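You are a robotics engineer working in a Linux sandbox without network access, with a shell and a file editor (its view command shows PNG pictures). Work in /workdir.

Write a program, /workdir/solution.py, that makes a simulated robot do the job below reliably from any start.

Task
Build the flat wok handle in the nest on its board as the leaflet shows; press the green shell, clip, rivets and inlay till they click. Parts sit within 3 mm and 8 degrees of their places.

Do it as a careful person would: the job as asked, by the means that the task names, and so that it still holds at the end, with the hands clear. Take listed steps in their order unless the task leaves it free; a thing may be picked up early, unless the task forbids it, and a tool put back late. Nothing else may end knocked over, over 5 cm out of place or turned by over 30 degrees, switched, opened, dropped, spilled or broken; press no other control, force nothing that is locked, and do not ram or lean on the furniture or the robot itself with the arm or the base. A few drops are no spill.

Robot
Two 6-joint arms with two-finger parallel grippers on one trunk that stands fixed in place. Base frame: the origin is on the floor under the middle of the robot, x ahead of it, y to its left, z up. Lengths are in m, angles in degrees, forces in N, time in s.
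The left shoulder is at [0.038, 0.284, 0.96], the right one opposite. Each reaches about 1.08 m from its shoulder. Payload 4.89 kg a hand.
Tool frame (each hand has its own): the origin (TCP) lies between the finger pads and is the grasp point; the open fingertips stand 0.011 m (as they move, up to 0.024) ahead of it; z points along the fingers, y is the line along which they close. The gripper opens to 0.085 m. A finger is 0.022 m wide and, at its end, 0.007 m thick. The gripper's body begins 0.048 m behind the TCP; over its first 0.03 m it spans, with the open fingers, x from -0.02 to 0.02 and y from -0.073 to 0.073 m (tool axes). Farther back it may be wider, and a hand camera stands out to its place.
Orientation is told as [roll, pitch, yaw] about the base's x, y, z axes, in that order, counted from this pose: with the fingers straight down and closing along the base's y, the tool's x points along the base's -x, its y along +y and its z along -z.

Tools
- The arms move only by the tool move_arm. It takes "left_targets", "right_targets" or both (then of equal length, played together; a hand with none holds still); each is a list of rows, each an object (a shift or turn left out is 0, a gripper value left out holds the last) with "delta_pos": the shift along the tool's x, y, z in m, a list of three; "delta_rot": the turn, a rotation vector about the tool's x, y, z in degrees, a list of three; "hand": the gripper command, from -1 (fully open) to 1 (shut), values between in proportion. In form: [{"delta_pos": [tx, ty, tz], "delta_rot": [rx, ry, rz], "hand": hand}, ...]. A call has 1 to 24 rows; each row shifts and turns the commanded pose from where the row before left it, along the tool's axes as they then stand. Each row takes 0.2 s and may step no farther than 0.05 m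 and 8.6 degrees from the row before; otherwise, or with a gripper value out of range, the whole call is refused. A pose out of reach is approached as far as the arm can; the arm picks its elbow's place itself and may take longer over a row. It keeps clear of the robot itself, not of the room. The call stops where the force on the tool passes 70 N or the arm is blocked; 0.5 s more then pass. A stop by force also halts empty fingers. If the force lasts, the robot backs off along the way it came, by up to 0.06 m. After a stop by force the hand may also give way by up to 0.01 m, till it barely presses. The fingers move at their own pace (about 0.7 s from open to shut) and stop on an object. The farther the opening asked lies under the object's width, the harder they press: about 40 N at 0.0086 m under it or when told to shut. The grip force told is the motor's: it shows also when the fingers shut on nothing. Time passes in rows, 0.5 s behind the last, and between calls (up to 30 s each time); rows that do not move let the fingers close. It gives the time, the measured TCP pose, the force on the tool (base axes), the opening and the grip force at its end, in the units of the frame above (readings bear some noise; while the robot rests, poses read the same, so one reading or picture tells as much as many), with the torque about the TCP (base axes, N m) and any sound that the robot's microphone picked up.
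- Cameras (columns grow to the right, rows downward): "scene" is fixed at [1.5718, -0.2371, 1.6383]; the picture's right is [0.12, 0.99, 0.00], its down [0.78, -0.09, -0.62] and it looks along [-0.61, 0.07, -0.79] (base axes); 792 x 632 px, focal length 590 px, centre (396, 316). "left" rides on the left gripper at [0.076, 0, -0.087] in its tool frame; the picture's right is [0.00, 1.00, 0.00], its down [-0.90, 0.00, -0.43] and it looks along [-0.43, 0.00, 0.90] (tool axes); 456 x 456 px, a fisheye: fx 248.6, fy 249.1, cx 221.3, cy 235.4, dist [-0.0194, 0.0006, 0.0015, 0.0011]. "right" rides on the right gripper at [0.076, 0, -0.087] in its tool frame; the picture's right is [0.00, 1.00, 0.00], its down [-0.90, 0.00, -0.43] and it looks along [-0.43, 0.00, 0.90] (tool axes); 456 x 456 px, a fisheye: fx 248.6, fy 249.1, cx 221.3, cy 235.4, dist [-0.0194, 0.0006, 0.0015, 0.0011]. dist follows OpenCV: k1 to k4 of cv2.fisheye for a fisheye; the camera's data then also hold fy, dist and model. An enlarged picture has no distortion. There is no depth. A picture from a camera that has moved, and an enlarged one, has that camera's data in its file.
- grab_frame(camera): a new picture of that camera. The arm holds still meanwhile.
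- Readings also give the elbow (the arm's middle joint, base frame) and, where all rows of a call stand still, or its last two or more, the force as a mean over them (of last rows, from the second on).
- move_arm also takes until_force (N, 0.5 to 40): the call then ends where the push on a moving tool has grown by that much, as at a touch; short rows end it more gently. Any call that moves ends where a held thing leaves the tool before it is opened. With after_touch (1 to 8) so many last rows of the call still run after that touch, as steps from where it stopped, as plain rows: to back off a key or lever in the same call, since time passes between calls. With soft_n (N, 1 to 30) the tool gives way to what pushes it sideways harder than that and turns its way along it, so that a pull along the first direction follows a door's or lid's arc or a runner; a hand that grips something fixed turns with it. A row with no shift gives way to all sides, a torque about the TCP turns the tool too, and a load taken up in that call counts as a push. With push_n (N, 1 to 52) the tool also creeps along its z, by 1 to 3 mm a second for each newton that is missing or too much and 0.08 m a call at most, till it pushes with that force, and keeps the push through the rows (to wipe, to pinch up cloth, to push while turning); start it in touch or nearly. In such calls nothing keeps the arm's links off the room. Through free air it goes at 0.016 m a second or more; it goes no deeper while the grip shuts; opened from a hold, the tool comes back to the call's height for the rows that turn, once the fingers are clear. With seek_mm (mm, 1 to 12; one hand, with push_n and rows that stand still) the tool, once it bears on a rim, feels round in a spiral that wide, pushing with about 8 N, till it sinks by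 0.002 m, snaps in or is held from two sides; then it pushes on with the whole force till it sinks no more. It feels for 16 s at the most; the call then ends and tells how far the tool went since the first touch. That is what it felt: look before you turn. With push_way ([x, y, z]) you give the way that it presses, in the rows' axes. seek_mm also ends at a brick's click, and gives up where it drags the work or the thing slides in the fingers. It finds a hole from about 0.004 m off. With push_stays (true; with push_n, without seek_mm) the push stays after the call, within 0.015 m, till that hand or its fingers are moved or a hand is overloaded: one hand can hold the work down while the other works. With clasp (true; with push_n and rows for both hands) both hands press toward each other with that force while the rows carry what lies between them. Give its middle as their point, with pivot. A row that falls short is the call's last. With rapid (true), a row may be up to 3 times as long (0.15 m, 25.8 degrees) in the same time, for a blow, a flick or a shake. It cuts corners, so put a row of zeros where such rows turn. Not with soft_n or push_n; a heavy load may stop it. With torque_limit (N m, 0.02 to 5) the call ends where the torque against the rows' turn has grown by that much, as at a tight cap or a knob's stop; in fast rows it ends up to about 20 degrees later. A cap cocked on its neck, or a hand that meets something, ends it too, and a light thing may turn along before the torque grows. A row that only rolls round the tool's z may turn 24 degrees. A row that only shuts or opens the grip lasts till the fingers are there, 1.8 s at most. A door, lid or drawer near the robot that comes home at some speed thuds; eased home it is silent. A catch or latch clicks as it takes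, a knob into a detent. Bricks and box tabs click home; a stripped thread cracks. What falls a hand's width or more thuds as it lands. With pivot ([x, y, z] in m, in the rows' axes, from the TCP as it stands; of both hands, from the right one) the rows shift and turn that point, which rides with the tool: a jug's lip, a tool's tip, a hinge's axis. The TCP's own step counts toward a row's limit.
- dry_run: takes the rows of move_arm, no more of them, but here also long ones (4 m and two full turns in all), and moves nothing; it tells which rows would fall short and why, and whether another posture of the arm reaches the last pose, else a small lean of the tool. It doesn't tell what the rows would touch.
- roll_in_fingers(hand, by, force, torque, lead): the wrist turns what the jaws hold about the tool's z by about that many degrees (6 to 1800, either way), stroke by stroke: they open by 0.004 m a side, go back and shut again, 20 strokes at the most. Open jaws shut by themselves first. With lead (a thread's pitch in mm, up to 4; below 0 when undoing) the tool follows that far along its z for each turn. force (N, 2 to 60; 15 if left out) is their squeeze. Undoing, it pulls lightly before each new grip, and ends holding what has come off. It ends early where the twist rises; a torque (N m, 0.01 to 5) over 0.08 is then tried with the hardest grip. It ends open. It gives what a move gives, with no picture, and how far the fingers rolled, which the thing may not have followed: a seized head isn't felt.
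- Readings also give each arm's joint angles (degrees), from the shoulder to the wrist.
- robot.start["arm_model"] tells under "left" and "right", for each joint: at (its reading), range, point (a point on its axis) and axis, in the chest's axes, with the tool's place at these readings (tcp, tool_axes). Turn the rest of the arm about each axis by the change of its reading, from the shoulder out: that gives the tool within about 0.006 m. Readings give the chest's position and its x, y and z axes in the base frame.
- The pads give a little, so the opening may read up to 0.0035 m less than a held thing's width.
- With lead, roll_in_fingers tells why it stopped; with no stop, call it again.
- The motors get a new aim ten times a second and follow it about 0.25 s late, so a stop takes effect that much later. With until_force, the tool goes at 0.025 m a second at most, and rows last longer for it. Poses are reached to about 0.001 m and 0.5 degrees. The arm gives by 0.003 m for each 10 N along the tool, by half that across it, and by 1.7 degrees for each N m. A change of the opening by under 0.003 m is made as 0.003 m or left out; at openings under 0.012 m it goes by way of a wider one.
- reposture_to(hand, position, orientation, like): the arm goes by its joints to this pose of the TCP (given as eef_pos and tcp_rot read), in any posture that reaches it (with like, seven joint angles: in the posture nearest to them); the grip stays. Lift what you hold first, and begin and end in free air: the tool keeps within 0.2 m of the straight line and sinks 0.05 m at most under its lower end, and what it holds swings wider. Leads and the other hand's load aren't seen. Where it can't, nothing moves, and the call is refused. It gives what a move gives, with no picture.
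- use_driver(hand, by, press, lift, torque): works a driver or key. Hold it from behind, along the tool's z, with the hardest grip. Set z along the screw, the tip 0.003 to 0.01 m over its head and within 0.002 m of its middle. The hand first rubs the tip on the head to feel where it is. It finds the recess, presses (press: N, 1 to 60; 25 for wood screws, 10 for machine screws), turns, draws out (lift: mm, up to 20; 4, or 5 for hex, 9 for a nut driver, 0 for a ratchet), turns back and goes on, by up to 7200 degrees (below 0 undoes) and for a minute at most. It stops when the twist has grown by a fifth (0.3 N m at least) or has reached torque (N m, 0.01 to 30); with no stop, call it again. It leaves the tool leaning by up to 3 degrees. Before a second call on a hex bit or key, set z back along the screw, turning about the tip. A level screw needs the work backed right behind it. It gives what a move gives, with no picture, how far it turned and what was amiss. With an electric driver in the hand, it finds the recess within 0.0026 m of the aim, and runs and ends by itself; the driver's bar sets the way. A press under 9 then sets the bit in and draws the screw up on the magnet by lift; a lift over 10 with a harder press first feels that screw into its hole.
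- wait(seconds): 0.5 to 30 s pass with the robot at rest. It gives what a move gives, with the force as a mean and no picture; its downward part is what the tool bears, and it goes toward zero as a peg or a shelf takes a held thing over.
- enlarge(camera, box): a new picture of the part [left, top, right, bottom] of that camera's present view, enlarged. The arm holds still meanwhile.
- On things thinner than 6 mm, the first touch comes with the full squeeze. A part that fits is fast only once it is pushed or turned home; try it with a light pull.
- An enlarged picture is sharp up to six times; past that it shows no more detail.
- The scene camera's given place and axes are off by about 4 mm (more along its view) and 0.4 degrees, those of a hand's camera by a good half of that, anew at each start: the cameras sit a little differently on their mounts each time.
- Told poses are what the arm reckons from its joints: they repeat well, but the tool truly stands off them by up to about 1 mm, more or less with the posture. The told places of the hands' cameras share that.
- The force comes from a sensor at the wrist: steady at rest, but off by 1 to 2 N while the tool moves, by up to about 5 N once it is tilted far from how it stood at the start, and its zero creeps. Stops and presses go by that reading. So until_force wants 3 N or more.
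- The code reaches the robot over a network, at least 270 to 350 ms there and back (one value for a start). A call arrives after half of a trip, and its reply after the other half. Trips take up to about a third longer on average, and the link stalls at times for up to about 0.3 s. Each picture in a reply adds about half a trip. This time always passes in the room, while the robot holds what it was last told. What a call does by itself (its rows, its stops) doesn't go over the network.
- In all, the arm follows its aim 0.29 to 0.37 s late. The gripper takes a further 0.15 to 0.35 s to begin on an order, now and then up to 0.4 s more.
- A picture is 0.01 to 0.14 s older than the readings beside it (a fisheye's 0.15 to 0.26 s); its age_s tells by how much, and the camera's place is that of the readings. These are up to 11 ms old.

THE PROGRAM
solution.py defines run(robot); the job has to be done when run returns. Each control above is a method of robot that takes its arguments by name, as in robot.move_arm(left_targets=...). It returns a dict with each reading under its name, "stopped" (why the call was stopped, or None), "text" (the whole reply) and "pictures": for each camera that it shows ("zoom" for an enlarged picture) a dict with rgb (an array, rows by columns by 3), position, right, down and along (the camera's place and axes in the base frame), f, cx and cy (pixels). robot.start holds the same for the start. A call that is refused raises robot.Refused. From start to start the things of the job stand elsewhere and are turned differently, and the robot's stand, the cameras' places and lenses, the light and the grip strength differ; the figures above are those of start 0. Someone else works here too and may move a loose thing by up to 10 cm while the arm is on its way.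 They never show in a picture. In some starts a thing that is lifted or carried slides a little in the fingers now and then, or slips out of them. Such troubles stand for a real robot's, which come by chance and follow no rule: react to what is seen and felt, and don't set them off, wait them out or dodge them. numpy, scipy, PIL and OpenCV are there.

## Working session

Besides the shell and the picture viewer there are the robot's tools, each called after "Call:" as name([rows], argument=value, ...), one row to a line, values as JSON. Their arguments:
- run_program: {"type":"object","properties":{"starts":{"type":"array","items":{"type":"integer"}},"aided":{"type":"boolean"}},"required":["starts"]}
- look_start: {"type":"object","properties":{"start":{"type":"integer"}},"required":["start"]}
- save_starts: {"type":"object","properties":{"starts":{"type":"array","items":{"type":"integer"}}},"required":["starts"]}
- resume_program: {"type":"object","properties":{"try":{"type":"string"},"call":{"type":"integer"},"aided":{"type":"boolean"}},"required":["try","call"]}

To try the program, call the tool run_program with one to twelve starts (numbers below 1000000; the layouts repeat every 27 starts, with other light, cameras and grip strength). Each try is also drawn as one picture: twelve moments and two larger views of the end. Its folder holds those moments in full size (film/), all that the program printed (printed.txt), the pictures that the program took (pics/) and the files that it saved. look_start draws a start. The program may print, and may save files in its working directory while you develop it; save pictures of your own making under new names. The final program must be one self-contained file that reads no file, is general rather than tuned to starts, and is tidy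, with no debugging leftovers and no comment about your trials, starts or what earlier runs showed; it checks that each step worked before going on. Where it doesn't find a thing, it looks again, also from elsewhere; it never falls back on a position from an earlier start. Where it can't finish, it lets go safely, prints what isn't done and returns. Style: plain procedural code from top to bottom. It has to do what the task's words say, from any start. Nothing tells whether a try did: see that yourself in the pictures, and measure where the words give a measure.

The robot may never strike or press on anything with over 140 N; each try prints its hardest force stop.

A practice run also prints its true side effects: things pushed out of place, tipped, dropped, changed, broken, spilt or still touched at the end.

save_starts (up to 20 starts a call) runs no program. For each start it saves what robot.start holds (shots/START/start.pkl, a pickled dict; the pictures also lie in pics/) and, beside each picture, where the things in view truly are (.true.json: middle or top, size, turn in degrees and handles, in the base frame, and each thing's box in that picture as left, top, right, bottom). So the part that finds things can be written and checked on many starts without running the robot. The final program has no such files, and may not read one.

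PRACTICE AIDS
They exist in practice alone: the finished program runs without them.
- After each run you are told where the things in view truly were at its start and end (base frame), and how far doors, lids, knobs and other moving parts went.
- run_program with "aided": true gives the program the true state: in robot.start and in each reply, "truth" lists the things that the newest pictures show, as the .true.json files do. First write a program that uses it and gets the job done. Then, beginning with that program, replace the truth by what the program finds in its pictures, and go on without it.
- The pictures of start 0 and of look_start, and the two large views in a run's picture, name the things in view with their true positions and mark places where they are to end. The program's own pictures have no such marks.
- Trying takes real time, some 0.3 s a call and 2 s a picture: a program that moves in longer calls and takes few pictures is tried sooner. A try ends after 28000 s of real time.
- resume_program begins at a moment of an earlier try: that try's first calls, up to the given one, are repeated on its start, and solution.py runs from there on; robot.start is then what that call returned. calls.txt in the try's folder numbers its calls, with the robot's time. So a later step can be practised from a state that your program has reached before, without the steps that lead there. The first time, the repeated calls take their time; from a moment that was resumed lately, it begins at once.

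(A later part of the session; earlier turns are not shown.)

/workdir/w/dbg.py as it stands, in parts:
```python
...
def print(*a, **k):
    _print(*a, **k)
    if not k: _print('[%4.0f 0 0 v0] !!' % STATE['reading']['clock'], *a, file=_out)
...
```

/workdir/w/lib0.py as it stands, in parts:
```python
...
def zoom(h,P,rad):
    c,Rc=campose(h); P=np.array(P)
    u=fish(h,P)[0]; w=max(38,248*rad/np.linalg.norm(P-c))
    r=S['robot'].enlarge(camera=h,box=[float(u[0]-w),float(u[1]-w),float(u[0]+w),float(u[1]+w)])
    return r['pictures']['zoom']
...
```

View /workdir/w/b1015.png

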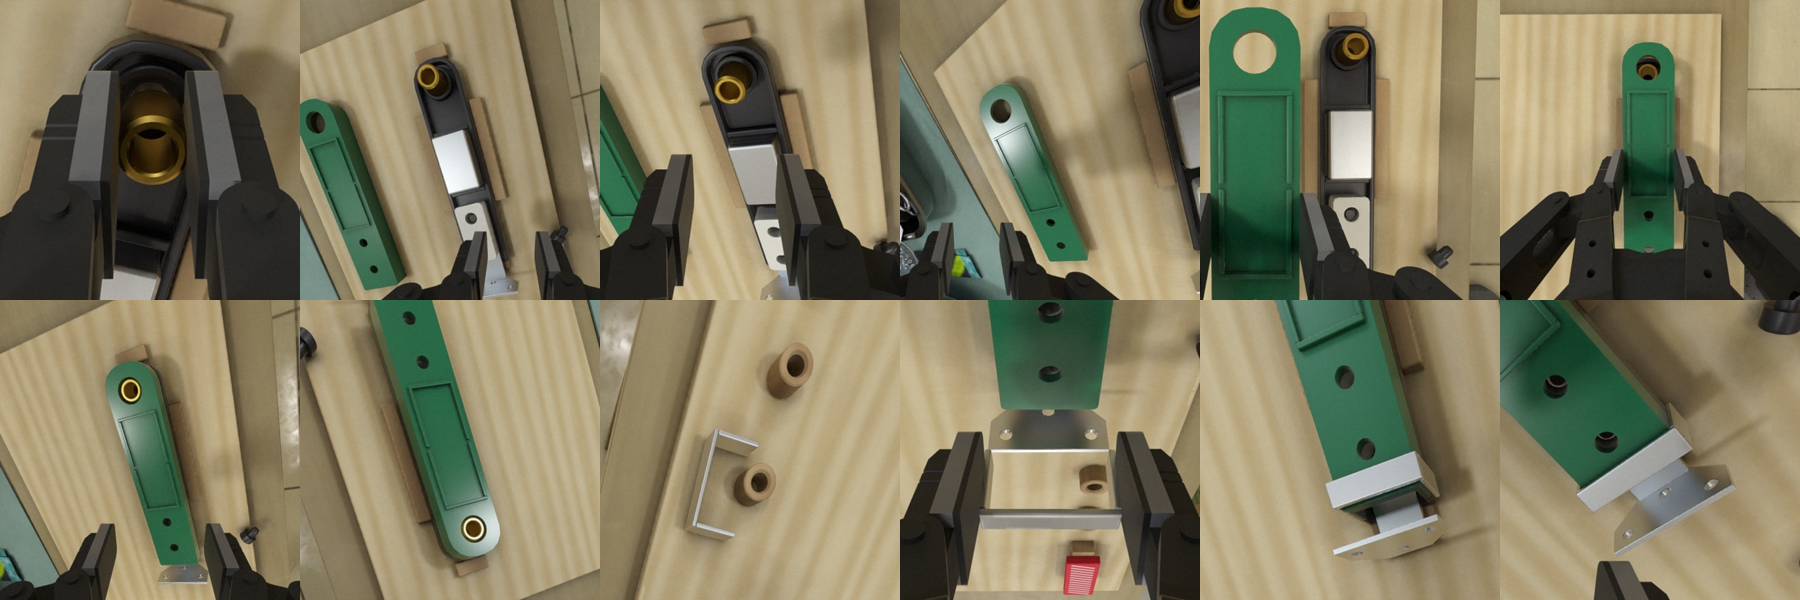

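Call:
run_program(starts=[1024,1025,1026,1027,1028,1029,1030,1031,1032,1033,1034,1035])

```text
start 1024: the program ran to its end; ended at 678 s after 357 calls; force stops 0; side effects: none; picture: runs/036_start1024/film.png
truly, at the start (base frame, m): bracket tang middle [0.714, 0.099, 0.772], turned -45.0 degrees; white heat block middle [0.651, -0.079, 0.765], turned -144.0 degrees; balance block middle [0.609, 0.11, 0.766], turned 169.0 degrees; brass hole liner middle [0.479, 0.06, 0.757], turned 138.0 degrees; green upper shell middle [0.81, -0.039, 0.767], turned 149.0 degrees; steel neck clip middle [0.582, 0.009, 0.764], turned -136.0 degrees; black push rivet middle [0.782, 0.076, 0.765], turned 72.0 degrees; black push rivet middle [0.527, 0.146, 0.765], turned 127.0 degrees; red grip inlay middle [0.537, 0.085, 0.771], turned -45.0 degrees; speckled wok middle [0.841, 0.343, 0.794], turned -29.0 degrees; screwdriver middle [0.823, 0.368, 0.773], turned 51.0 degrees; wok handle middle [0.638, 0.483, 0.759], turned -39.0 degrees; black lower shell middle [0.767, -0.109, 0.766], turned -45.0 degrees; handle parts board middle [0.711, 0.011, 0.759], turned -45.0 degrees; patterned rag middle [0.921, 0.183, 0.752], its own corners [[0.883, 0.126, 0.755], [0.863, 0.155, 0.753], [0.957, 0.237, 0.753], [0.978, 0.208, 0.755]], 41% lying open; ring-handled wok middle [0.6, 0.694, 0.825], turned -23.0 degrees
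truly, at the end (base frame, m): bracket tang middle [0.724, -0.064, 0.776], turned -45.0 degrees; white heat block middle [0.733, -0.074, 0.772], turned 135.0 degrees; balance block middle [0.773, -0.115, 0.77], turned 135.0 degrees; brass hole liner middle [0.815, -0.156, 0.773], turned 27.0 degrees; green upper shell middle [0.768, -0.109, 0.776], turned -45.0 degrees; steel neck clip middle [0.714, -0.055, 0.774], turned -45.0 degrees; black push rivet middle [0.741, -0.082, 0.782], turned 14.0 degrees; black push rivet middle [0.723, -0.064, 0.782], turned -104.0 degrees; red grip inlay middle [0.777, -0.119, 0.786], turned 135.0 degrees; wok handle middle [0.638, 0.483, 0.759], turned -39.0 degrees; ring-handled wok middle [0.6, 0.694, 0.825], turned -23.0 degrees; speckled riveted wok middle [0.616, 0.683, 0.806], turned -21.0 degrees
truly, parts that move: tie rod end cap slides from 0 (shut) to 80 (open) mm: -0 at the start, -0 to -0 on the way, -0 at the end
The second rivet: it is no longer where it was seen.

start 1025: the program ran to its end; ended at 731 s after 370 calls; force stops 0; side effects: none; picture: runs/036_start1025/film.png
truly, at the start (base frame, m): bracket tang middle [0.743, -0.043, 0.772], turned -109.0 degrees; white heat block middle [0.855, -0.036, 0.765], turned 20.0 degrees; balance block middle [0.556, 0.018, 0.762], turned 112.0 degrees; brass hole liner middle [1.005, -0.106, 0.76], turned 22.0 degrees; green upper shell middle [0.948, -0.141, 0.767], turned -45.0 degrees; steel neck clip middle [0.917, -0.188, 0.764], turned 71.0 degrees; black push rivet middle [0.646, 0.022, 0.765], turned 128.0 degrees; black push rivet middle [0.774, -0.179, 0.765], turned -84.0 degrees; red grip inlay middle [0.643, -0.021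, 0.771], turned -45.0 degrees; wok handle middle [0.744, 0.377, 0.759], turned -39.0 degrees
truly, at the end (base frame, m): bracket tang middle [0.827, -0.172, 0.776], turned -44.0 degrees; balance block middle [0.877, -0.221, 0.77], turned -45.0 degrees; brass hole liner middle [0.92, -0.261, 0.773], turned -70.0 degrees; green upper shell middle [0.873, -0.216, 0.776], turned -45.0 degrees; steel neck clip middle [0.818, -0.161, 0.774], turned -43.0 degrees; black push rivet middle [0.846, -0.189, 0.782], turned -97.0 degrees; black push rivet middle [0.828, -0.171, 0.782], turned -179.0 degrees; red grip inlay middle [0.882, -0.225, 0.786], turned -45.0 degrees
truly, parts that move: tie rod end cap slides from 0 (shut) to 80 (open) mm: -0 at the start, -0 to -0 on the way, -0 at the end

start 1026: the program ran to its end; ended at 694 s after 369 calls; force stops 0; side effects: none; picture: runs/036_start1026/film.png
truly, at the start (base frame, m): bracket tang middle [0.715, 0.059, 0.772], turned 22.0 degrees; white heat block middle [0.647, 0.123, 0.765], turned -137.0 degrees; balance block middle [0.59, 0.088, 0.766], turned -129.0 degrees; brass hole liner middle [0.849, -0.116, 0.769], turned 98.0 degrees; green upper shell middle [0.912, -0.106, 0.767], turned -45.0 degrees; steel neck clip middle [0.64, -0.075, 0.762], turned -102.0 degrees; black push rivet middle [0.733, -0.132, 0.765], turned 77.0 degrees; black push rivet middle [0.908, -0.158, 0.765], turned 0.0 degrees; red grip inlay middle [0.608, 0.014, 0.771], turned -45.0 degrees; black lower shell middle [0.838, -0.18, 0.766], turned -45.0 degrees; handle parts board middle [0.781, -0.06, 0.759], turned -45.0 degrees; wok handle middle [0.708, 0.412, 0.759], turned -39.0 degrees
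truly, at the end (base frame, m): bracket tang middle [0.792, -0.136, 0.776], turned -44.0 degrees; white heat block middle [0.801, -0.145, 0.772], turned 136.0 degrees; balance block middle [0.843, -0.184, 0.77], turned 136.0 degrees; brass hole liner middle [0.885, -0.226, 0.773], turned -141.0 degrees; green upper shell middle [0.838, -0.18, 0.776], turned -44.0 degrees; steel neck clip middle [0.783, -0.127, 0.774], turned -45.0 degrees; black push rivet middle [0.811, -0.154, 0.782], turned -131.0 degrees; black push rivet middle [0.792, -0.136, 0.782], turned -121.0 degrees; red grip inlay middle [0.847, -0.189, 0.786], turned 135.0 degrees; ring-handled wok middle [0.671, 0.623, 0.825], turned -23.0 degrees; wok handle middle [0.708, 0.412, 0.759], turned -39.0 degrees; speckled riveted wok middle [0.686, 0.613, 0.806], turned -21.0 degrees
truly, parts that move: tie rod end cap slides from 0 (shut) to 80 (open) mm: -0 at the start, -0 to -0 on the way, -0 at the end

start 1027: the program ran to its end; ended at 757 s after 369 calls; force stops 0; side effects: none; picture: runs/036_start1027/film.png
truly, at the start (base frame, m): bracket tang middle [0.706, 0.171, 0.772], turned -20.0 degrees; white heat block middle [0.6, 0.202, 0.762], turned 1.0 degrees; balance block middle [0.805, 0.101, 0.766], turned -39.0 degrees; brass hole liner middle [0.943, 0.0, 0.769], turned 104.0 degrees; green upper shell middle [0.931, -0.088, 0.767], turned 130.0 degrees; steel neck clip middle [0.754, 0.072, 0.764], turned 107.0 degrees; black push rivet middle [0.703, 0.042, 0.765], turned -23.0 degrees; black push rivet middle [0.548, 0.09, 0.765], turned 82.0 degrees; red grip inlay middle [0.608, 0.085, 0.771], turned -45.0 degrees; wok handle middle [0.708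, 0.483, 0.759], turned -39.0 degrees; black lower shell middle [0.838, -0.109, 0.766], turned -45.0 degrees; speckled wok middle [0.911, 0.343, 0.794], turned -29.0 degrees; screwdriver middle [0.894, 0.368, 0.773], turned 51.0 degrees; handle parts board middle [0.781, 0.011, 0.759], turned -45.0 degrees; patterned rag middle [0.992, 0.183, 0.752], its own corners [[0.954, 0.126, 0.755], [0.933, 0.156, 0.753], [1.027, 0.238, 0.753], [1.049, 0.208, 0.755]], 41% lying open; ring-handled wok middle [0.671, 0.694, 0.825], turned -23.0 degrees
truly, at the end (base frame, m): bracket tang middle [0.793, -0.064, 0.776], turned -44.0 degrees; white heat block middle [0.802, -0.073, 0.772], turned -43.0 degrees; balance block middle [0.844, -0.113, 0.77], turned -45.0 degrees; brass hole liner middle [0.886, -0.155, 0.773], turned 116.0 degrees; green upper shell middle [0.838, -0.109, 0.776], turned -44.0 degrees; steel neck clip middle [0.783, -0.055, 0.774], turned -44.0 degrees; black push rivet middle [0.793, -0.064, 0.782], turned 100.0 degrees; black push rivet middle [0.811, -0.082, 0.782], turned -172.0 degrees; red grip inlay middle [0.848, -0.118, 0.786], turned -44.0 degrees; wok handle middle [0.708, 0.483, 0.759], turned -39.0 degrees

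start 1028: the program ran to its end; ended at 826 s after 410 calls; force stops 0; side effects: none; picture: runs/036_start1028/film.png
truly, at the start (base frame, m): bracket tang middle [0.817, -0.021, 0.772], turned 84.0 degrees; white heat block middle [0.61, 0.125, 0.765], turned 176.0 degrees; balance block middle [0.612, -0.059, 0.762], turned -37.0 degrees; brass hole liner middle [0.634, 0.029, 0.769], turned 91.0 degrees; green upper shell middle [0.926, -0.118, 0.767], turned -48.0 degrees; steel neck clip middle [0.687, 0.113, 0.764], turned -126.0 degrees; black push rivet middle [0.884, -0.141, 0.765], turned 170.0 degrees; black push rivet middle [0.603, 0.203, 0.755], turned 176.0 degrees; red grip inlay middle [0.573, 0.05, 0.771], turned -45.0 degrees; black lower shell middle [0.803, -0.145, 0.766], turned -45.0 degrees; screw middle [0.736, 0.368, 0.818], turned 61.0 degrees; screw middle [0.749, 0.379, 0.806], turned 70.0 degrees; screw middle [0.753, 0.397, 0.818], turned 60.0 degrees; handle parts board middle [0.746, -0.024, 0.759], turned -45.0 degrees; wok handle middle [0.673, 0.447, 0.759], turned -39.0 degrees
truly, at the end (base frame, m): bracket tang middle [0.758, -0.101, 0.776], turned -45.0 degrees; white heat block middle [0.768, -0.11, 0.772], turned 135.0 degrees; balance block middle [0.808, -0.151, 0.77], turned -45.0 degrees; brass hole liner middle [0.85, -0.193, 0.773], turned -170.0 degrees; green upper shell middle [0.803, -0.145, 0.776], turned -45.0 degrees; steel neck clip middle [0.749, -0.091, 0.774], turned -45.0 degrees; black push rivet middle [0.776, -0.119, 0.782], turned 177.0 degrees; black push rivet middle [0.758, -0.1, 0.782], turned 130.0 degrees; red grip inlay middle [0.813, -0.155, 0.786], turned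 135.0 degrees; wok handle middle [0.673, 0.447, 0.759], turned -39.0 degrees; ring-handled wok middle [0.635, 0.658, 0.825], turned -23.0 degrees; speckled riveted wok middle [0.651, 0.648, 0.806], turned -21.0 degrees; screw middle [0.736, 0.368, 0.818], turned 61.0 degrees; screw middle [0.753, 0.397, 0.818], turned 60.0 degrees; screw middle [0.749, 0.379, 0.806], turned 70.0 degrees
truly, parts that move: tie rod end cap slides from 0 (shut) to 80 (open) mm: -0 at the start, -0 to -0 on the way, -0 at the end
The white heat block: the fingers did not get hold of it.

start 1029: the program ran to its end; ended at 761 s after 386 calls; force stops 0; side effects: none; picture: runs/036_start1029/film.png
truly, at the start (base frame, m): bracket tang middle [0.785, 0.099, 0.772], turned -45.0 degrees; white heat block middle [0.699, 0.159, 0.765], turned 96.0 degrees; balance block middle [0.646, -0.016, 0.765], turned 176.0 degrees; brass hole liner middle [0.66, 0.085, 0.769], turned 9.0 degrees; green upper shell middle [0.912, -0.035, 0.767], turned -45.0 degrees; steel neck clip middle [0.639, 0.14, 0.764], turned -144.0 degrees; black push rivet middle [0.718, -0.101, 0.755], turned 143.0 degrees; black push rivet middle [0.834, 0.069, 0.765], turned 123.0 degrees; red grip inlay middle [0.608, 0.085, 0.771], turned -45.0 degrees; wok handle middle [0.708, 0.482, 0.759], turned -39.0 degrees; speckled wok middle [0.911, 0.343, 0.794], turned -29.0 degrees; screwdriver middle [0.894, 0.367, 0.773], turned 51.0 degrees; ring-handled wok middle [0.671, 0.693, 0.825], turned -23.0 degrees; speckled riveted wok middle [0.687, 0.683, 0.806], turned -21.0 degrees; handle parts board middle [0.781, 0.011, 0.759], turned -45.0 degrees; black lower shell middle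 [0.838, -0.11, 0.766], turned -45.0 degrees
truly, at the end (base frame, m): bracket tang middle [0.793, -0.064, 0.776], turned -45.0 degrees; white heat block middle [0.802, -0.073, 0.772], turned -45.0 degrees; balance block middle [0.843, -0.115, 0.77], turned -45.0 degrees; brass hole liner middle [0.884, -0.156, 0.773], turned -102.0 degrees; green upper shell middle [0.838, -0.109, 0.776], turned -45.0 degrees; steel neck clip middle [0.784, -0.055, 0.774], turned -45.0 degrees; black push rivet middle [0.793, -0.064, 0.782], turned 176.0 degrees; black push rivet middle [0.811, -0.082, 0.782], turned 105.0 degrees; red grip inlay middle [0.847, -0.119, 0.786], turned 135.0 degrees; wok handle middle [0.708, 0.482, 0.759], turned -39.0 degrees
truly, parts that move: tie rod end cap slides from 0 (shut) to 80 (open) mm: -0 at the start, -0 to -0 on the way, -0 at the end
The bracket tang: it is no longer where it was seen.
The balance block: it slipped out of the fingers.

start 1030: the program ran to its end; ended at 674 s after 351 calls; force stops 0; side effects: none; picture: runs/036_start1030/film.png
truly, at the start (base frame, m): bracket tang middle [0.75, 0.063, 0.772], turned -45.0 degrees; white heat block middle [0.626, -0.049, 0.765], turned 71.0 degrees; balance block middle [0.92, -0.025, 0.763], turned 3.0 degrees; brass hole liner middle [0.738, 0.135, 0.769], turned -86.0 degrees; green upper shell middle [0.877, -0.071, 0.767], turned -45.0 degrees; steel neck clip middle [0.588, 0.098, 0.764], turned 78.0 degrees; black push rivet middle [0.702, 0.103, 0.765], turned -142.0 degrees; black push rivet middle [0.499, 0.165, 0.755], turned -94.0 degrees; red grip inlay middle [0.573, 0.049, 0.771], turned -45.0 degrees; wok handle middle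 [0.673, 0.447, 0.759], turned -39.0 degrees; speckled wok middle [0.876, 0.308, 0.794], turned -29.0 degrees; screwdriver middle [0.859, 0.332, 0.773], turned 51.0 degrees; black lower shell middle [0.803, -0.145, 0.766], turned -45.0 degrees; handle parts board middle [0.746, -0.025, 0.759], turned -45.0 degrees
truly, at the end (base frame, m): bracket tang middle [0.759, -0.1, 0.776], turned -45.0 degrees; white heat block middle [0.768, -0.11, 0.772], turned -46.0 degrees; balance block middle [0.809, -0.15, 0.77], turned -45.0 degrees; brass hole liner middle [0.85, -0.192, 0.773], turned 162.0 degrees; green upper shell middle [0.803, -0.145, 0.776], turned -45.0 degrees; steel neck clip middle [0.749, -0.091, 0.774], turned -45.0 degrees; black push rivet middle [0.777, -0.118, 0.782], turned -158.0 degrees; black push rivet middle [0.758, -0.1, 0.782], turned -59.0 degrees; red grip inlay middle [0.812, -0.154, 0.786], turned 135.0 degrees; wok handle middle [0.673, 0.447, 0.759], turned -39.0 degrees; ring-handled wok middle [0.636, 0.658, 0.825], turned -23.0 degrees; speckled riveted wok middle [0.651, 0.648, 0.806], turned -21.0 degrees
truly, parts that move: tie rod end cap slides from 0 (shut) to 80 (open) mm: -0 at the start, -0 to -0 on the way, -0 at the end

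start 1031: the program ran to its end; ended at 809 s after 402 calls; force stops 0; side effects: none; picture: runs/036_start1031/film.png
truly, at the start (base frame, m): bracket tang middle [0.72, -0.001, 0.772], turned 31.0 degrees; white heat block middle [0.559, 0.019, 0.761], turned -113.0 degrees; balance block middle [0.617, 0.063, 0.765], turned 162.0 degrees; brass hole liner middle [0.907, -0.075, 0.769], turned -46.0 degrees; green upper shell middle [0.994, -0.208, 0.767], turned 125.0 degrees; steel neck clip middle [0.834, -0.079, 0.764], turned -77.0 degrees; black push rivet middle [0.896, -0.044, 0.765], turned 46.0 degrees; black push rivet middle [0.737, -0.142, 0.765], turned 82.0 degrees; red grip inlay middle [0.643, -0.021, 0.771], turned -45.0 degrees; wok handle middle [0.744, 0.377, 0.759], turned -39.0 degrees
truly, at the end (base frame, m): bracket tang middle [0.828, -0.171, 0.776], turned -43.0 degrees; white heat block middle [0.837, -0.179, 0.772], turned 137.0 degrees; balance block middle [0.878, -0.22, 0.77], turned 136.0 degrees; brass hole liner middle [0.921, -0.261, 0.773], turned -153.0 degrees; green upper shell middle [0.874, -0.216, 0.776], turned -45.0 degrees; steel neck clip middle [0.819, -0.162, 0.774], turned -45.0 degrees; black push rivet middle [0.828, -0.171, 0.782], turned 103.0 degrees; black push rivet middle [0.847, -0.189, 0.782], turned -104.0 degrees; red grip inlay middle [0.883, -0.225, 0.786], turned 135.0 degrees
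truly, parts that move: tie rod end cap slides from 0 (shut) to 80 (open) mm: -0 at the start, -0 to -0 on the way, -0 at the end
The steel neck clip: it is no longer where it was seen.

start 1032: the program ran to its end; ended at 853 s after 424 calls; force stops 0; side effects: none; picture: runs/036_start1032/film.png
truly, at the start (base frame, m): bracket tang middle [0.789, 0.092, 0.772], turned 53.0 degrees; white heat block middle [0.485, 0.143, 0.761], turned -72.0 degrees; balance block middle [0.701, -0.047, 0.766], turned 117.0 degrees; brass hole liner middle [0.705, 0.19, 0.769], turned 27.0 degrees; green upper shell middle [0.877, 0.0, 0.767], turned -45.0 degrees; steel neck clip middle [0.626, 0.246, 0.764], turned 39.0 degrees; black push rivet middle [0.672, 0.247, 0.765], turned -14.0 degrees; black push rivet middle [0.873, 0.062, 0.765], turned 78.0 degrees; red grip inlay middle [0.573, 0.12, 0.771], turned -45.0 degrees; wok handle middle [0.673, 0.518, 0.759], turned -39.0 degrees; black lower shell middle [0.803, -0.074, 0.766], turned -45.0 degrees; handle parts board middle [0.746, 0.046, 0.759], turned -45.0 degrees
truly, at the end (base frame, m): bracket tang middle [0.757, -0.036, 0.776], turned -43.0 degrees; white heat block middle [0.767, -0.045, 0.772], turned 137.0 degrees; balance block middle [0.808, -0.084, 0.77], turned -45.0 degrees; brass hole liner middle [0.851, -0.126, 0.773], turned -85.0 degrees; green upper shell middle [0.803, -0.08, 0.776], turned -44.0 degrees; steel neck clip middle [0.748, -0.026, 0.774], turned -44.0 degrees; black push rivet middle [0.757, -0.035, 0.782], turned -37.0 degrees; black push rivet middle [0.776, -0.053, 0.782], turned 162.0 degrees; red grip inlay middle [0.812, -0.089,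 0.786], turned -44.0 degrees; wok handle middle [0.673, 0.518, 0.759], turned -39.0 degrees
truly, parts that move: tie rod end cap slides from 0 (shut) to 80 (open) mm: -0 at the start, -0 to -0 on the way, -0 at the end
The first rivet: it does not go into its place.

start 1033: the program ran to its end; ended at 735 s after 372 calls; force stops 0; side effects: none; picture: runs/036_start1033/film.png
truly, at the start (base frame, m): bracket tang middle [0.79, 0.007, 0.772], turned -56.0 degrees; white heat block middle [0.72, 0.201, 0.765], turned -60.0 degrees; balance block middle [0.654, 0.181, 0.762], turned -135.0 degrees; brass hole liner middle [0.871, -0.061, 0.769], turned -17.0 degrees; green upper shell middle [0.948, -0.071, 0.767], turned -45.0 degrees; steel neck clip middle [0.884, 0.042, 0.764], turned 8.0 degrees; black push rivet middle [0.762, -0.036, 0.765], turned 125.0 degrees; black push rivet middle [0.689, 0.064, 0.765], turned 88.0 degrees; red grip inlay middle [0.643, 0.049, 0.771], turned -45.0 degrees
truly, at the end (base frame, m): bracket tang middle [0.828, -0.101, 0.776], turned -44.0 degrees; white heat block middle [0.838, -0.11, 0.772], turned 136.0 degrees; balance block middle [0.878, -0.15, 0.77], turned 134.0 degrees; brass hole liner middle [0.921, -0.192, 0.773], turned -64.0 degrees; green upper shell middle [0.874, -0.145, 0.776], turned -44.0 degrees; steel neck clip middle [0.819, -0.091, 0.774], turned -44.0 degrees; black push rivet middle [0.846, -0.119, 0.782], turned 163.0 degrees; black push rivet middle [0.828, -0.101, 0.782], turned 160.0 degrees; red grip inlay middle [0.883, -0.155, 0.786], turned -44.0 degrees
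truly, parts that move: tie rod end cap slides from 0 (shut) to 80 (open) mm: -0 at the start, -0 to -0 on the way, -0 at the end

start 1034: the program ran to its end; ended at 964 s after 475 calls; force stops 0; side effects: none; picture: runs/036_start1034/film.png
truly, at the start (base frame, m): bracket tang middle [0.715, 0.074, 0.772], turned 139.0 degrees; white heat block middle [0.677, -0.103, 0.765], turned -2.0 degrees; balance block middle [0.643, 0.054, 0.766], turned -120.0 degrees; brass hole liner middle [0.784, -0.039, 0.769], turned 70.0 degrees; green upper shell middle [0.877, -0.071, 0.767], turned -45.0 degrees; steel neck clip middle [0.902, -0.168, 0.764], turned 55.0 degrees; black push rivet middle [0.506, 0.115, 0.755], turned 116.0 degrees; black push rivet middle [0.683, 0.037, 0.765], turned 146.0 degrees; red grip inlay middle [0.573, 0.049, 0.771], turned -45.0 degrees; screw middle [0.736, 0.367, 0.818], turned 61.0 degrees; wok handle middle [0.673, 0.447, 0.759], turned -39.0 degrees; black lower shell middle [0.803, -0.145, 0.766], turned -45.0 degrees; handle parts board middle [0.746, -0.025, 0.759], turned -45.0 degrees; speckled wok middle [0.876, 0.308, 0.794], turned -29.0 degrees; screwdriver middle [0.859, 0.332, 0.773], turned 51.0 degrees
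truly, at the end (base frame, m): bracket tang middle [0.756, -0.1, 0.776], turned -43.0 degrees; white heat block middle [0.765, -0.108, 0.772], turned -43.0 degrees; balance block middle [0.806, -0.148, 0.77], turned 135.0 degrees; brass hole liner middle [0.848, -0.191, 0.773], turned 3.0 degrees; green upper shell middle [0.801, -0.144, 0.776], turned -45.0 degrees; steel neck clip middle [0.746, -0.09, 0.774], turned -46.0 degrees; black push rivet middle [0.756, -0.099, 0.782], turned -31.0 degrees; black push rivet middle [0.774, -0.118, 0.782], turned 24.0 degrees; red grip inlay middle [0.81, -0.154, 0.786], turned 135.0 degrees; wok handle middle [0.673, 0.447, 0.759], turned -39.0 degrees; ring-handled wok middle [0.636, 0.658, 0.825], turned -23.0 degrees; speckled riveted wok middle [0.651, 0.648, 0.806], turned -21.0 degrees; screw middle [0.736, 0.367, 0.818], turned 61.0 degrees
truly, parts that move: tie rod end cap slides from 0 (shut) to 80 (open) mm: -0 at the start, -0 to -0 on the way, -0 at the end
The white heat block: it slipped out of the fingers.
The first rivet: it does not go into its place.
The second rivet: it slipped out of the fingers.

start 1035: the program ran to its end; ended at 814 s after 389 calls; force stops 0; side effects: none; picture: runs/036_start1035/film.png
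truly, at the start (base frame, m): bracket tang middle [0.78, 0.075, 0.772], turned 145.0 degrees; white heat block middle [0.605, 0.057, 0.762], turned 48.0 degrees; balance block middle [0.846, -0.065, 0.766], turned -172.0 degrees; brass hole liner middle [0.728, 0.022, 0.769], turned 141.0 degrees; green upper shell middle [0.969, -0.13, 0.767], turned -61.0 degrees; steel neck clip middle [0.714, 0.12, 0.764], turned 7.0 degrees; black push rivet middle [0.663, 0.092, 0.765], turned 120.0 degrees; black push rivet middle [0.78, -0.108, 0.765], turned -175.0 degrees; red grip inlay middle [0.679, 0.014, 0.771], turned -45.0 degrees; wok handle middle [0.779, 0.412, 0.759], turned -39.0 degrees; black lower shell middle [0.909, -0.18, 0.766], turned -45.0 degrees; handle parts board middle [0.852, -0.06, 0.759], turned -45.0 degrees
truly, at the end (base frame, m): bracket tang middle [0.862, -0.135, 0.776], turned -45.0 degrees; white heat block middle [0.871, -0.144, 0.772], turned -45.0 degrees; balance block middle [0.912, -0.185, 0.77], turned 135.0 degrees; brass hole liner middle [0.954, -0.227, 0.773], turned -158.0 degrees; green upper shell middle [0.907, -0.181, 0.776], turned -45.0 degrees; steel neck clip middle [0.853, -0.126, 0.774], turned 135.0 degrees; black push rivet middle [0.862, -0.135, 0.782], turned 127.0 degrees; black push rivet middle [0.881, -0.154, 0.782], turned 137.0 degrees; red grip inlay middle [0.917, -0.19, 0.786], turned -45.0 degrees
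truly, parts that move: tie rod end cap slides from 0 (shut) to 80 (open) mm: -0 at the start, -0 to -0 on the way, -0 at the end
```

```bash
cd /workdir; cat > w/t47.py <<'E'
import numpy as np
E={1024:[(724,-64,776,-45),(733,-74,772,135),(773,-115,770,135),(815,-156,773),(768,-109,776,-45),(714,-55,774,-45),(723,-64,782),(741,-82,782),(777,-119,786,135)],
1025:[(827,-172,776,-44),None,(877,-221,770,-45),(920,-261,773),(873,-216,776,-45),(818,-161,774,-43),(828,-171,782),(846,-189,782),(882,-225,786,-45)],
1026:[(792,-136,776,-44),(801,-145,772,136),(843,-184,770,136),(885,-226,773),(838,-180,776,-44),(783,-127,774,-45),(792,-136,782),(811,-154,782),(847,-189,786,135)],
1027:[(793,-64,776,-44),(802,-73,772,-43),(844,-113,770,-45),(886,-155,773),(838,-109,776,-44),(783,-55,774,-44),(793,-64,782),(811,-82,782),(848,-118,786,-44)],
1028:[(758,-101,776,-45),(768,-110,772,135),(808,-151,770,-45),(850,-193,773),(803,-145,776,-45),(749,-91,774,-45),(758,-100,782),(776,-119,782),(813,-155,786,135)],
1029:[(793,-64,776,-45),(802,-73,772,-45),(843,-115,770,-45),(884,-156,773),(838,-109,776,-45),(784,-55,774,-45),(793,-64,782),(811,-82,782),(847,-119,786,135)],
1030:[(759,-100,776,-45),(768,-110,772,-46),(809,-150,770,-45),(850,-192,773),(803,-145,776,-45),(749,-91,774,-45),(758,-100,782),(777,-118,782),(812,-154,786,135)],
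1031:[(828,-171,776,-43),(837,-179,772,137),(878,-220,770,136),(921,-261,773),(874,-216,776,-45),(819,-162,774,-45),(828,-171,782),(847,-189,782),(883,-225,786,135)],
1032:[(757,-36,776,-43),(767,-45,772,137),(808,-84,770,-45),(851,-126,773),(803,-80,776,-44),(748,-26,774,-44),(757,-35,782),(776,-53,782),(812,-89,786,-44)],
1033:[(828,-101,776,-44),(838,-110,772,136),(878,-150,770,134),(921,-192,773),(874,-145,776,-44),(819,-91,774,-44),(828,-101,782),(846,-119,782),(883,-155,786,-44)],
1034:[(756,-100,776,-43),(765,-108,772,-43),(806,-148,770,135),(848,-191,773),(801,-144,776,-45),(746,-90,774,-46),(756,-99,782),(774,-118,782),(810,-154,786,135)],
1035:[(862,-135,776,-45),(871,-144,772,-45),(912,-185,770,135),(954,-227,773),(907,-181,776,-45),(853,-126,774,135),(862,-135,782),(881,-154,782),(917,-190,786,-45)]}
X=[-63.3,-50.8,7.2,66.1,0,-76.8,-64.05,-38.05,13]; Zs=[776,772,770,773,776,774,782,782,786]
for s,P in E.items():
    g=P[4]; a=np.radians(g[3]); u=np.array([np.cos(a),np.sin(a)])
    d=[np.linalg.norm([*(np.array(p[:2])-g[:2]-x*u),p[2]-z]) for p,x,z in zip(P,X,Zs) if p]
    t=[abs((p[3]-g[3]+90)%180-90) for p in P if p and len(p)>3]
    print(s,'%.1f mm %d deg'%(max(d),max(t)),end='; ')
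E
python w/t47.py; python - <<'E'
from PIL import Image
import glob
ims=[Image.open(sorted(glob.glob(f'/workdir/runs/036_start{s}/pics/*zoom.png'))[-1]).convert('RGB') for s in range(1024,1036)]
ims+=[Image.open(f).convert('RGB') for f in sorted(glob.glob('/workdir/runs/036_start1025/pics/*zoom.png'))[47:65:3]]
W=Image.new('RGB',(270*6,270*3))
for i,im in enumerate(ims): im.thumbnail((270,270)); W.paste(im,(270*(i%6),270*(i//6)))
W.save('/workdir/w/last.png')
E
md5sum solution.py
```

```text
1024 1.3 mm 0 deg; 1025 1.8 mm 2 deg; 1026 1.0 mm 1 deg; 1027 1.3 mm 1 deg; 1028 1.3 mm 0 deg; 1029 0.9 mm 0 deg; 1030 1.3 mm 1 deg; 1031 1.8 mm 2 deg; 1032 1.0 mm 1 deg; 1033 1.2 mm 2 deg; 1034 1.1 mm 2 deg; 1035 1.3 mm 0 deg; ccb7bcb5c9bf8e1c1e25c41e8d1c7b51  solution.py
```

View /workdir/w/last.png

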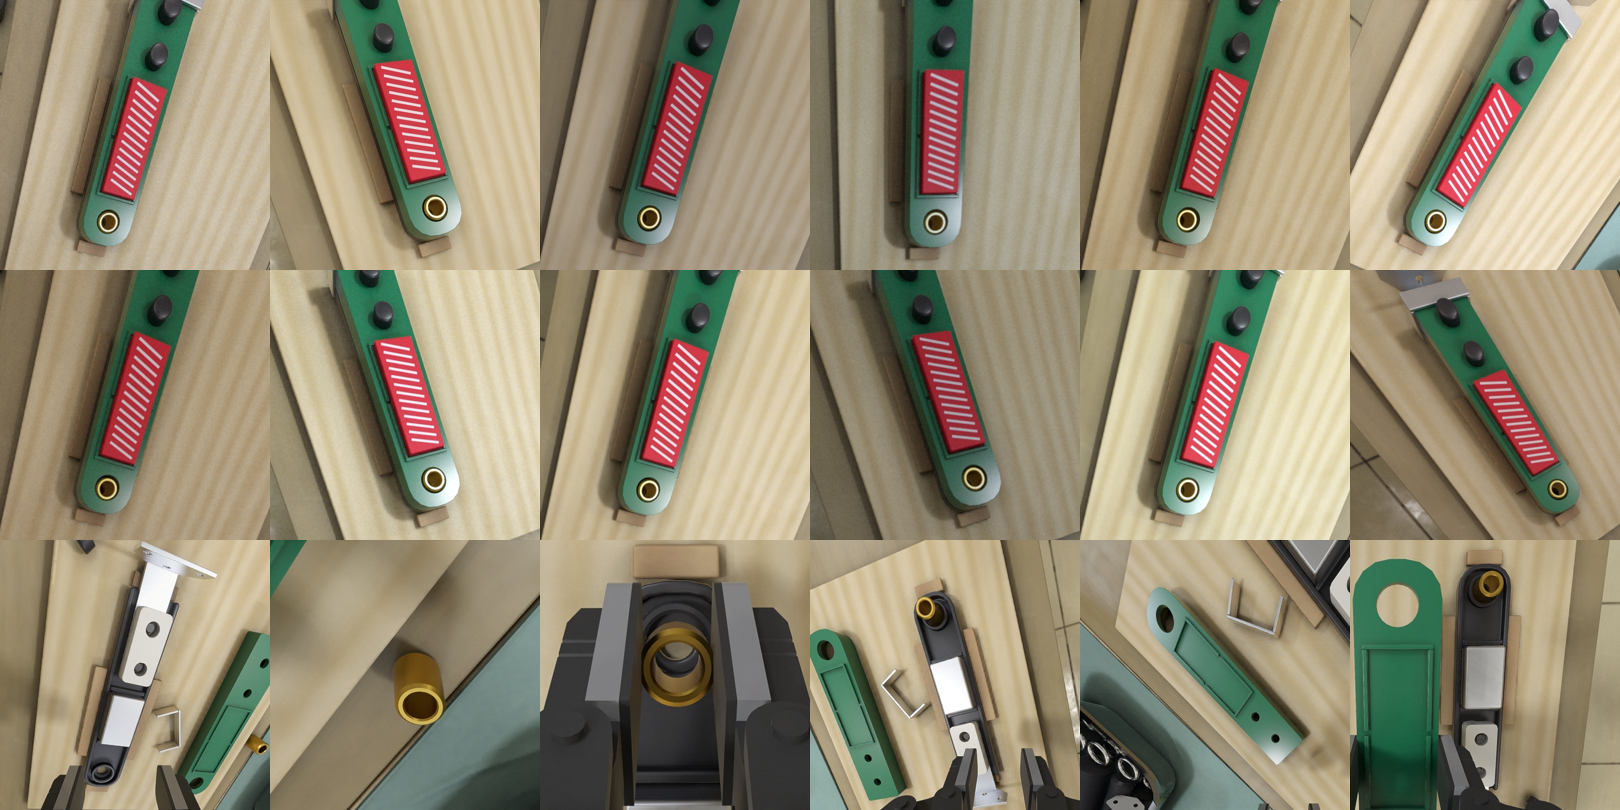

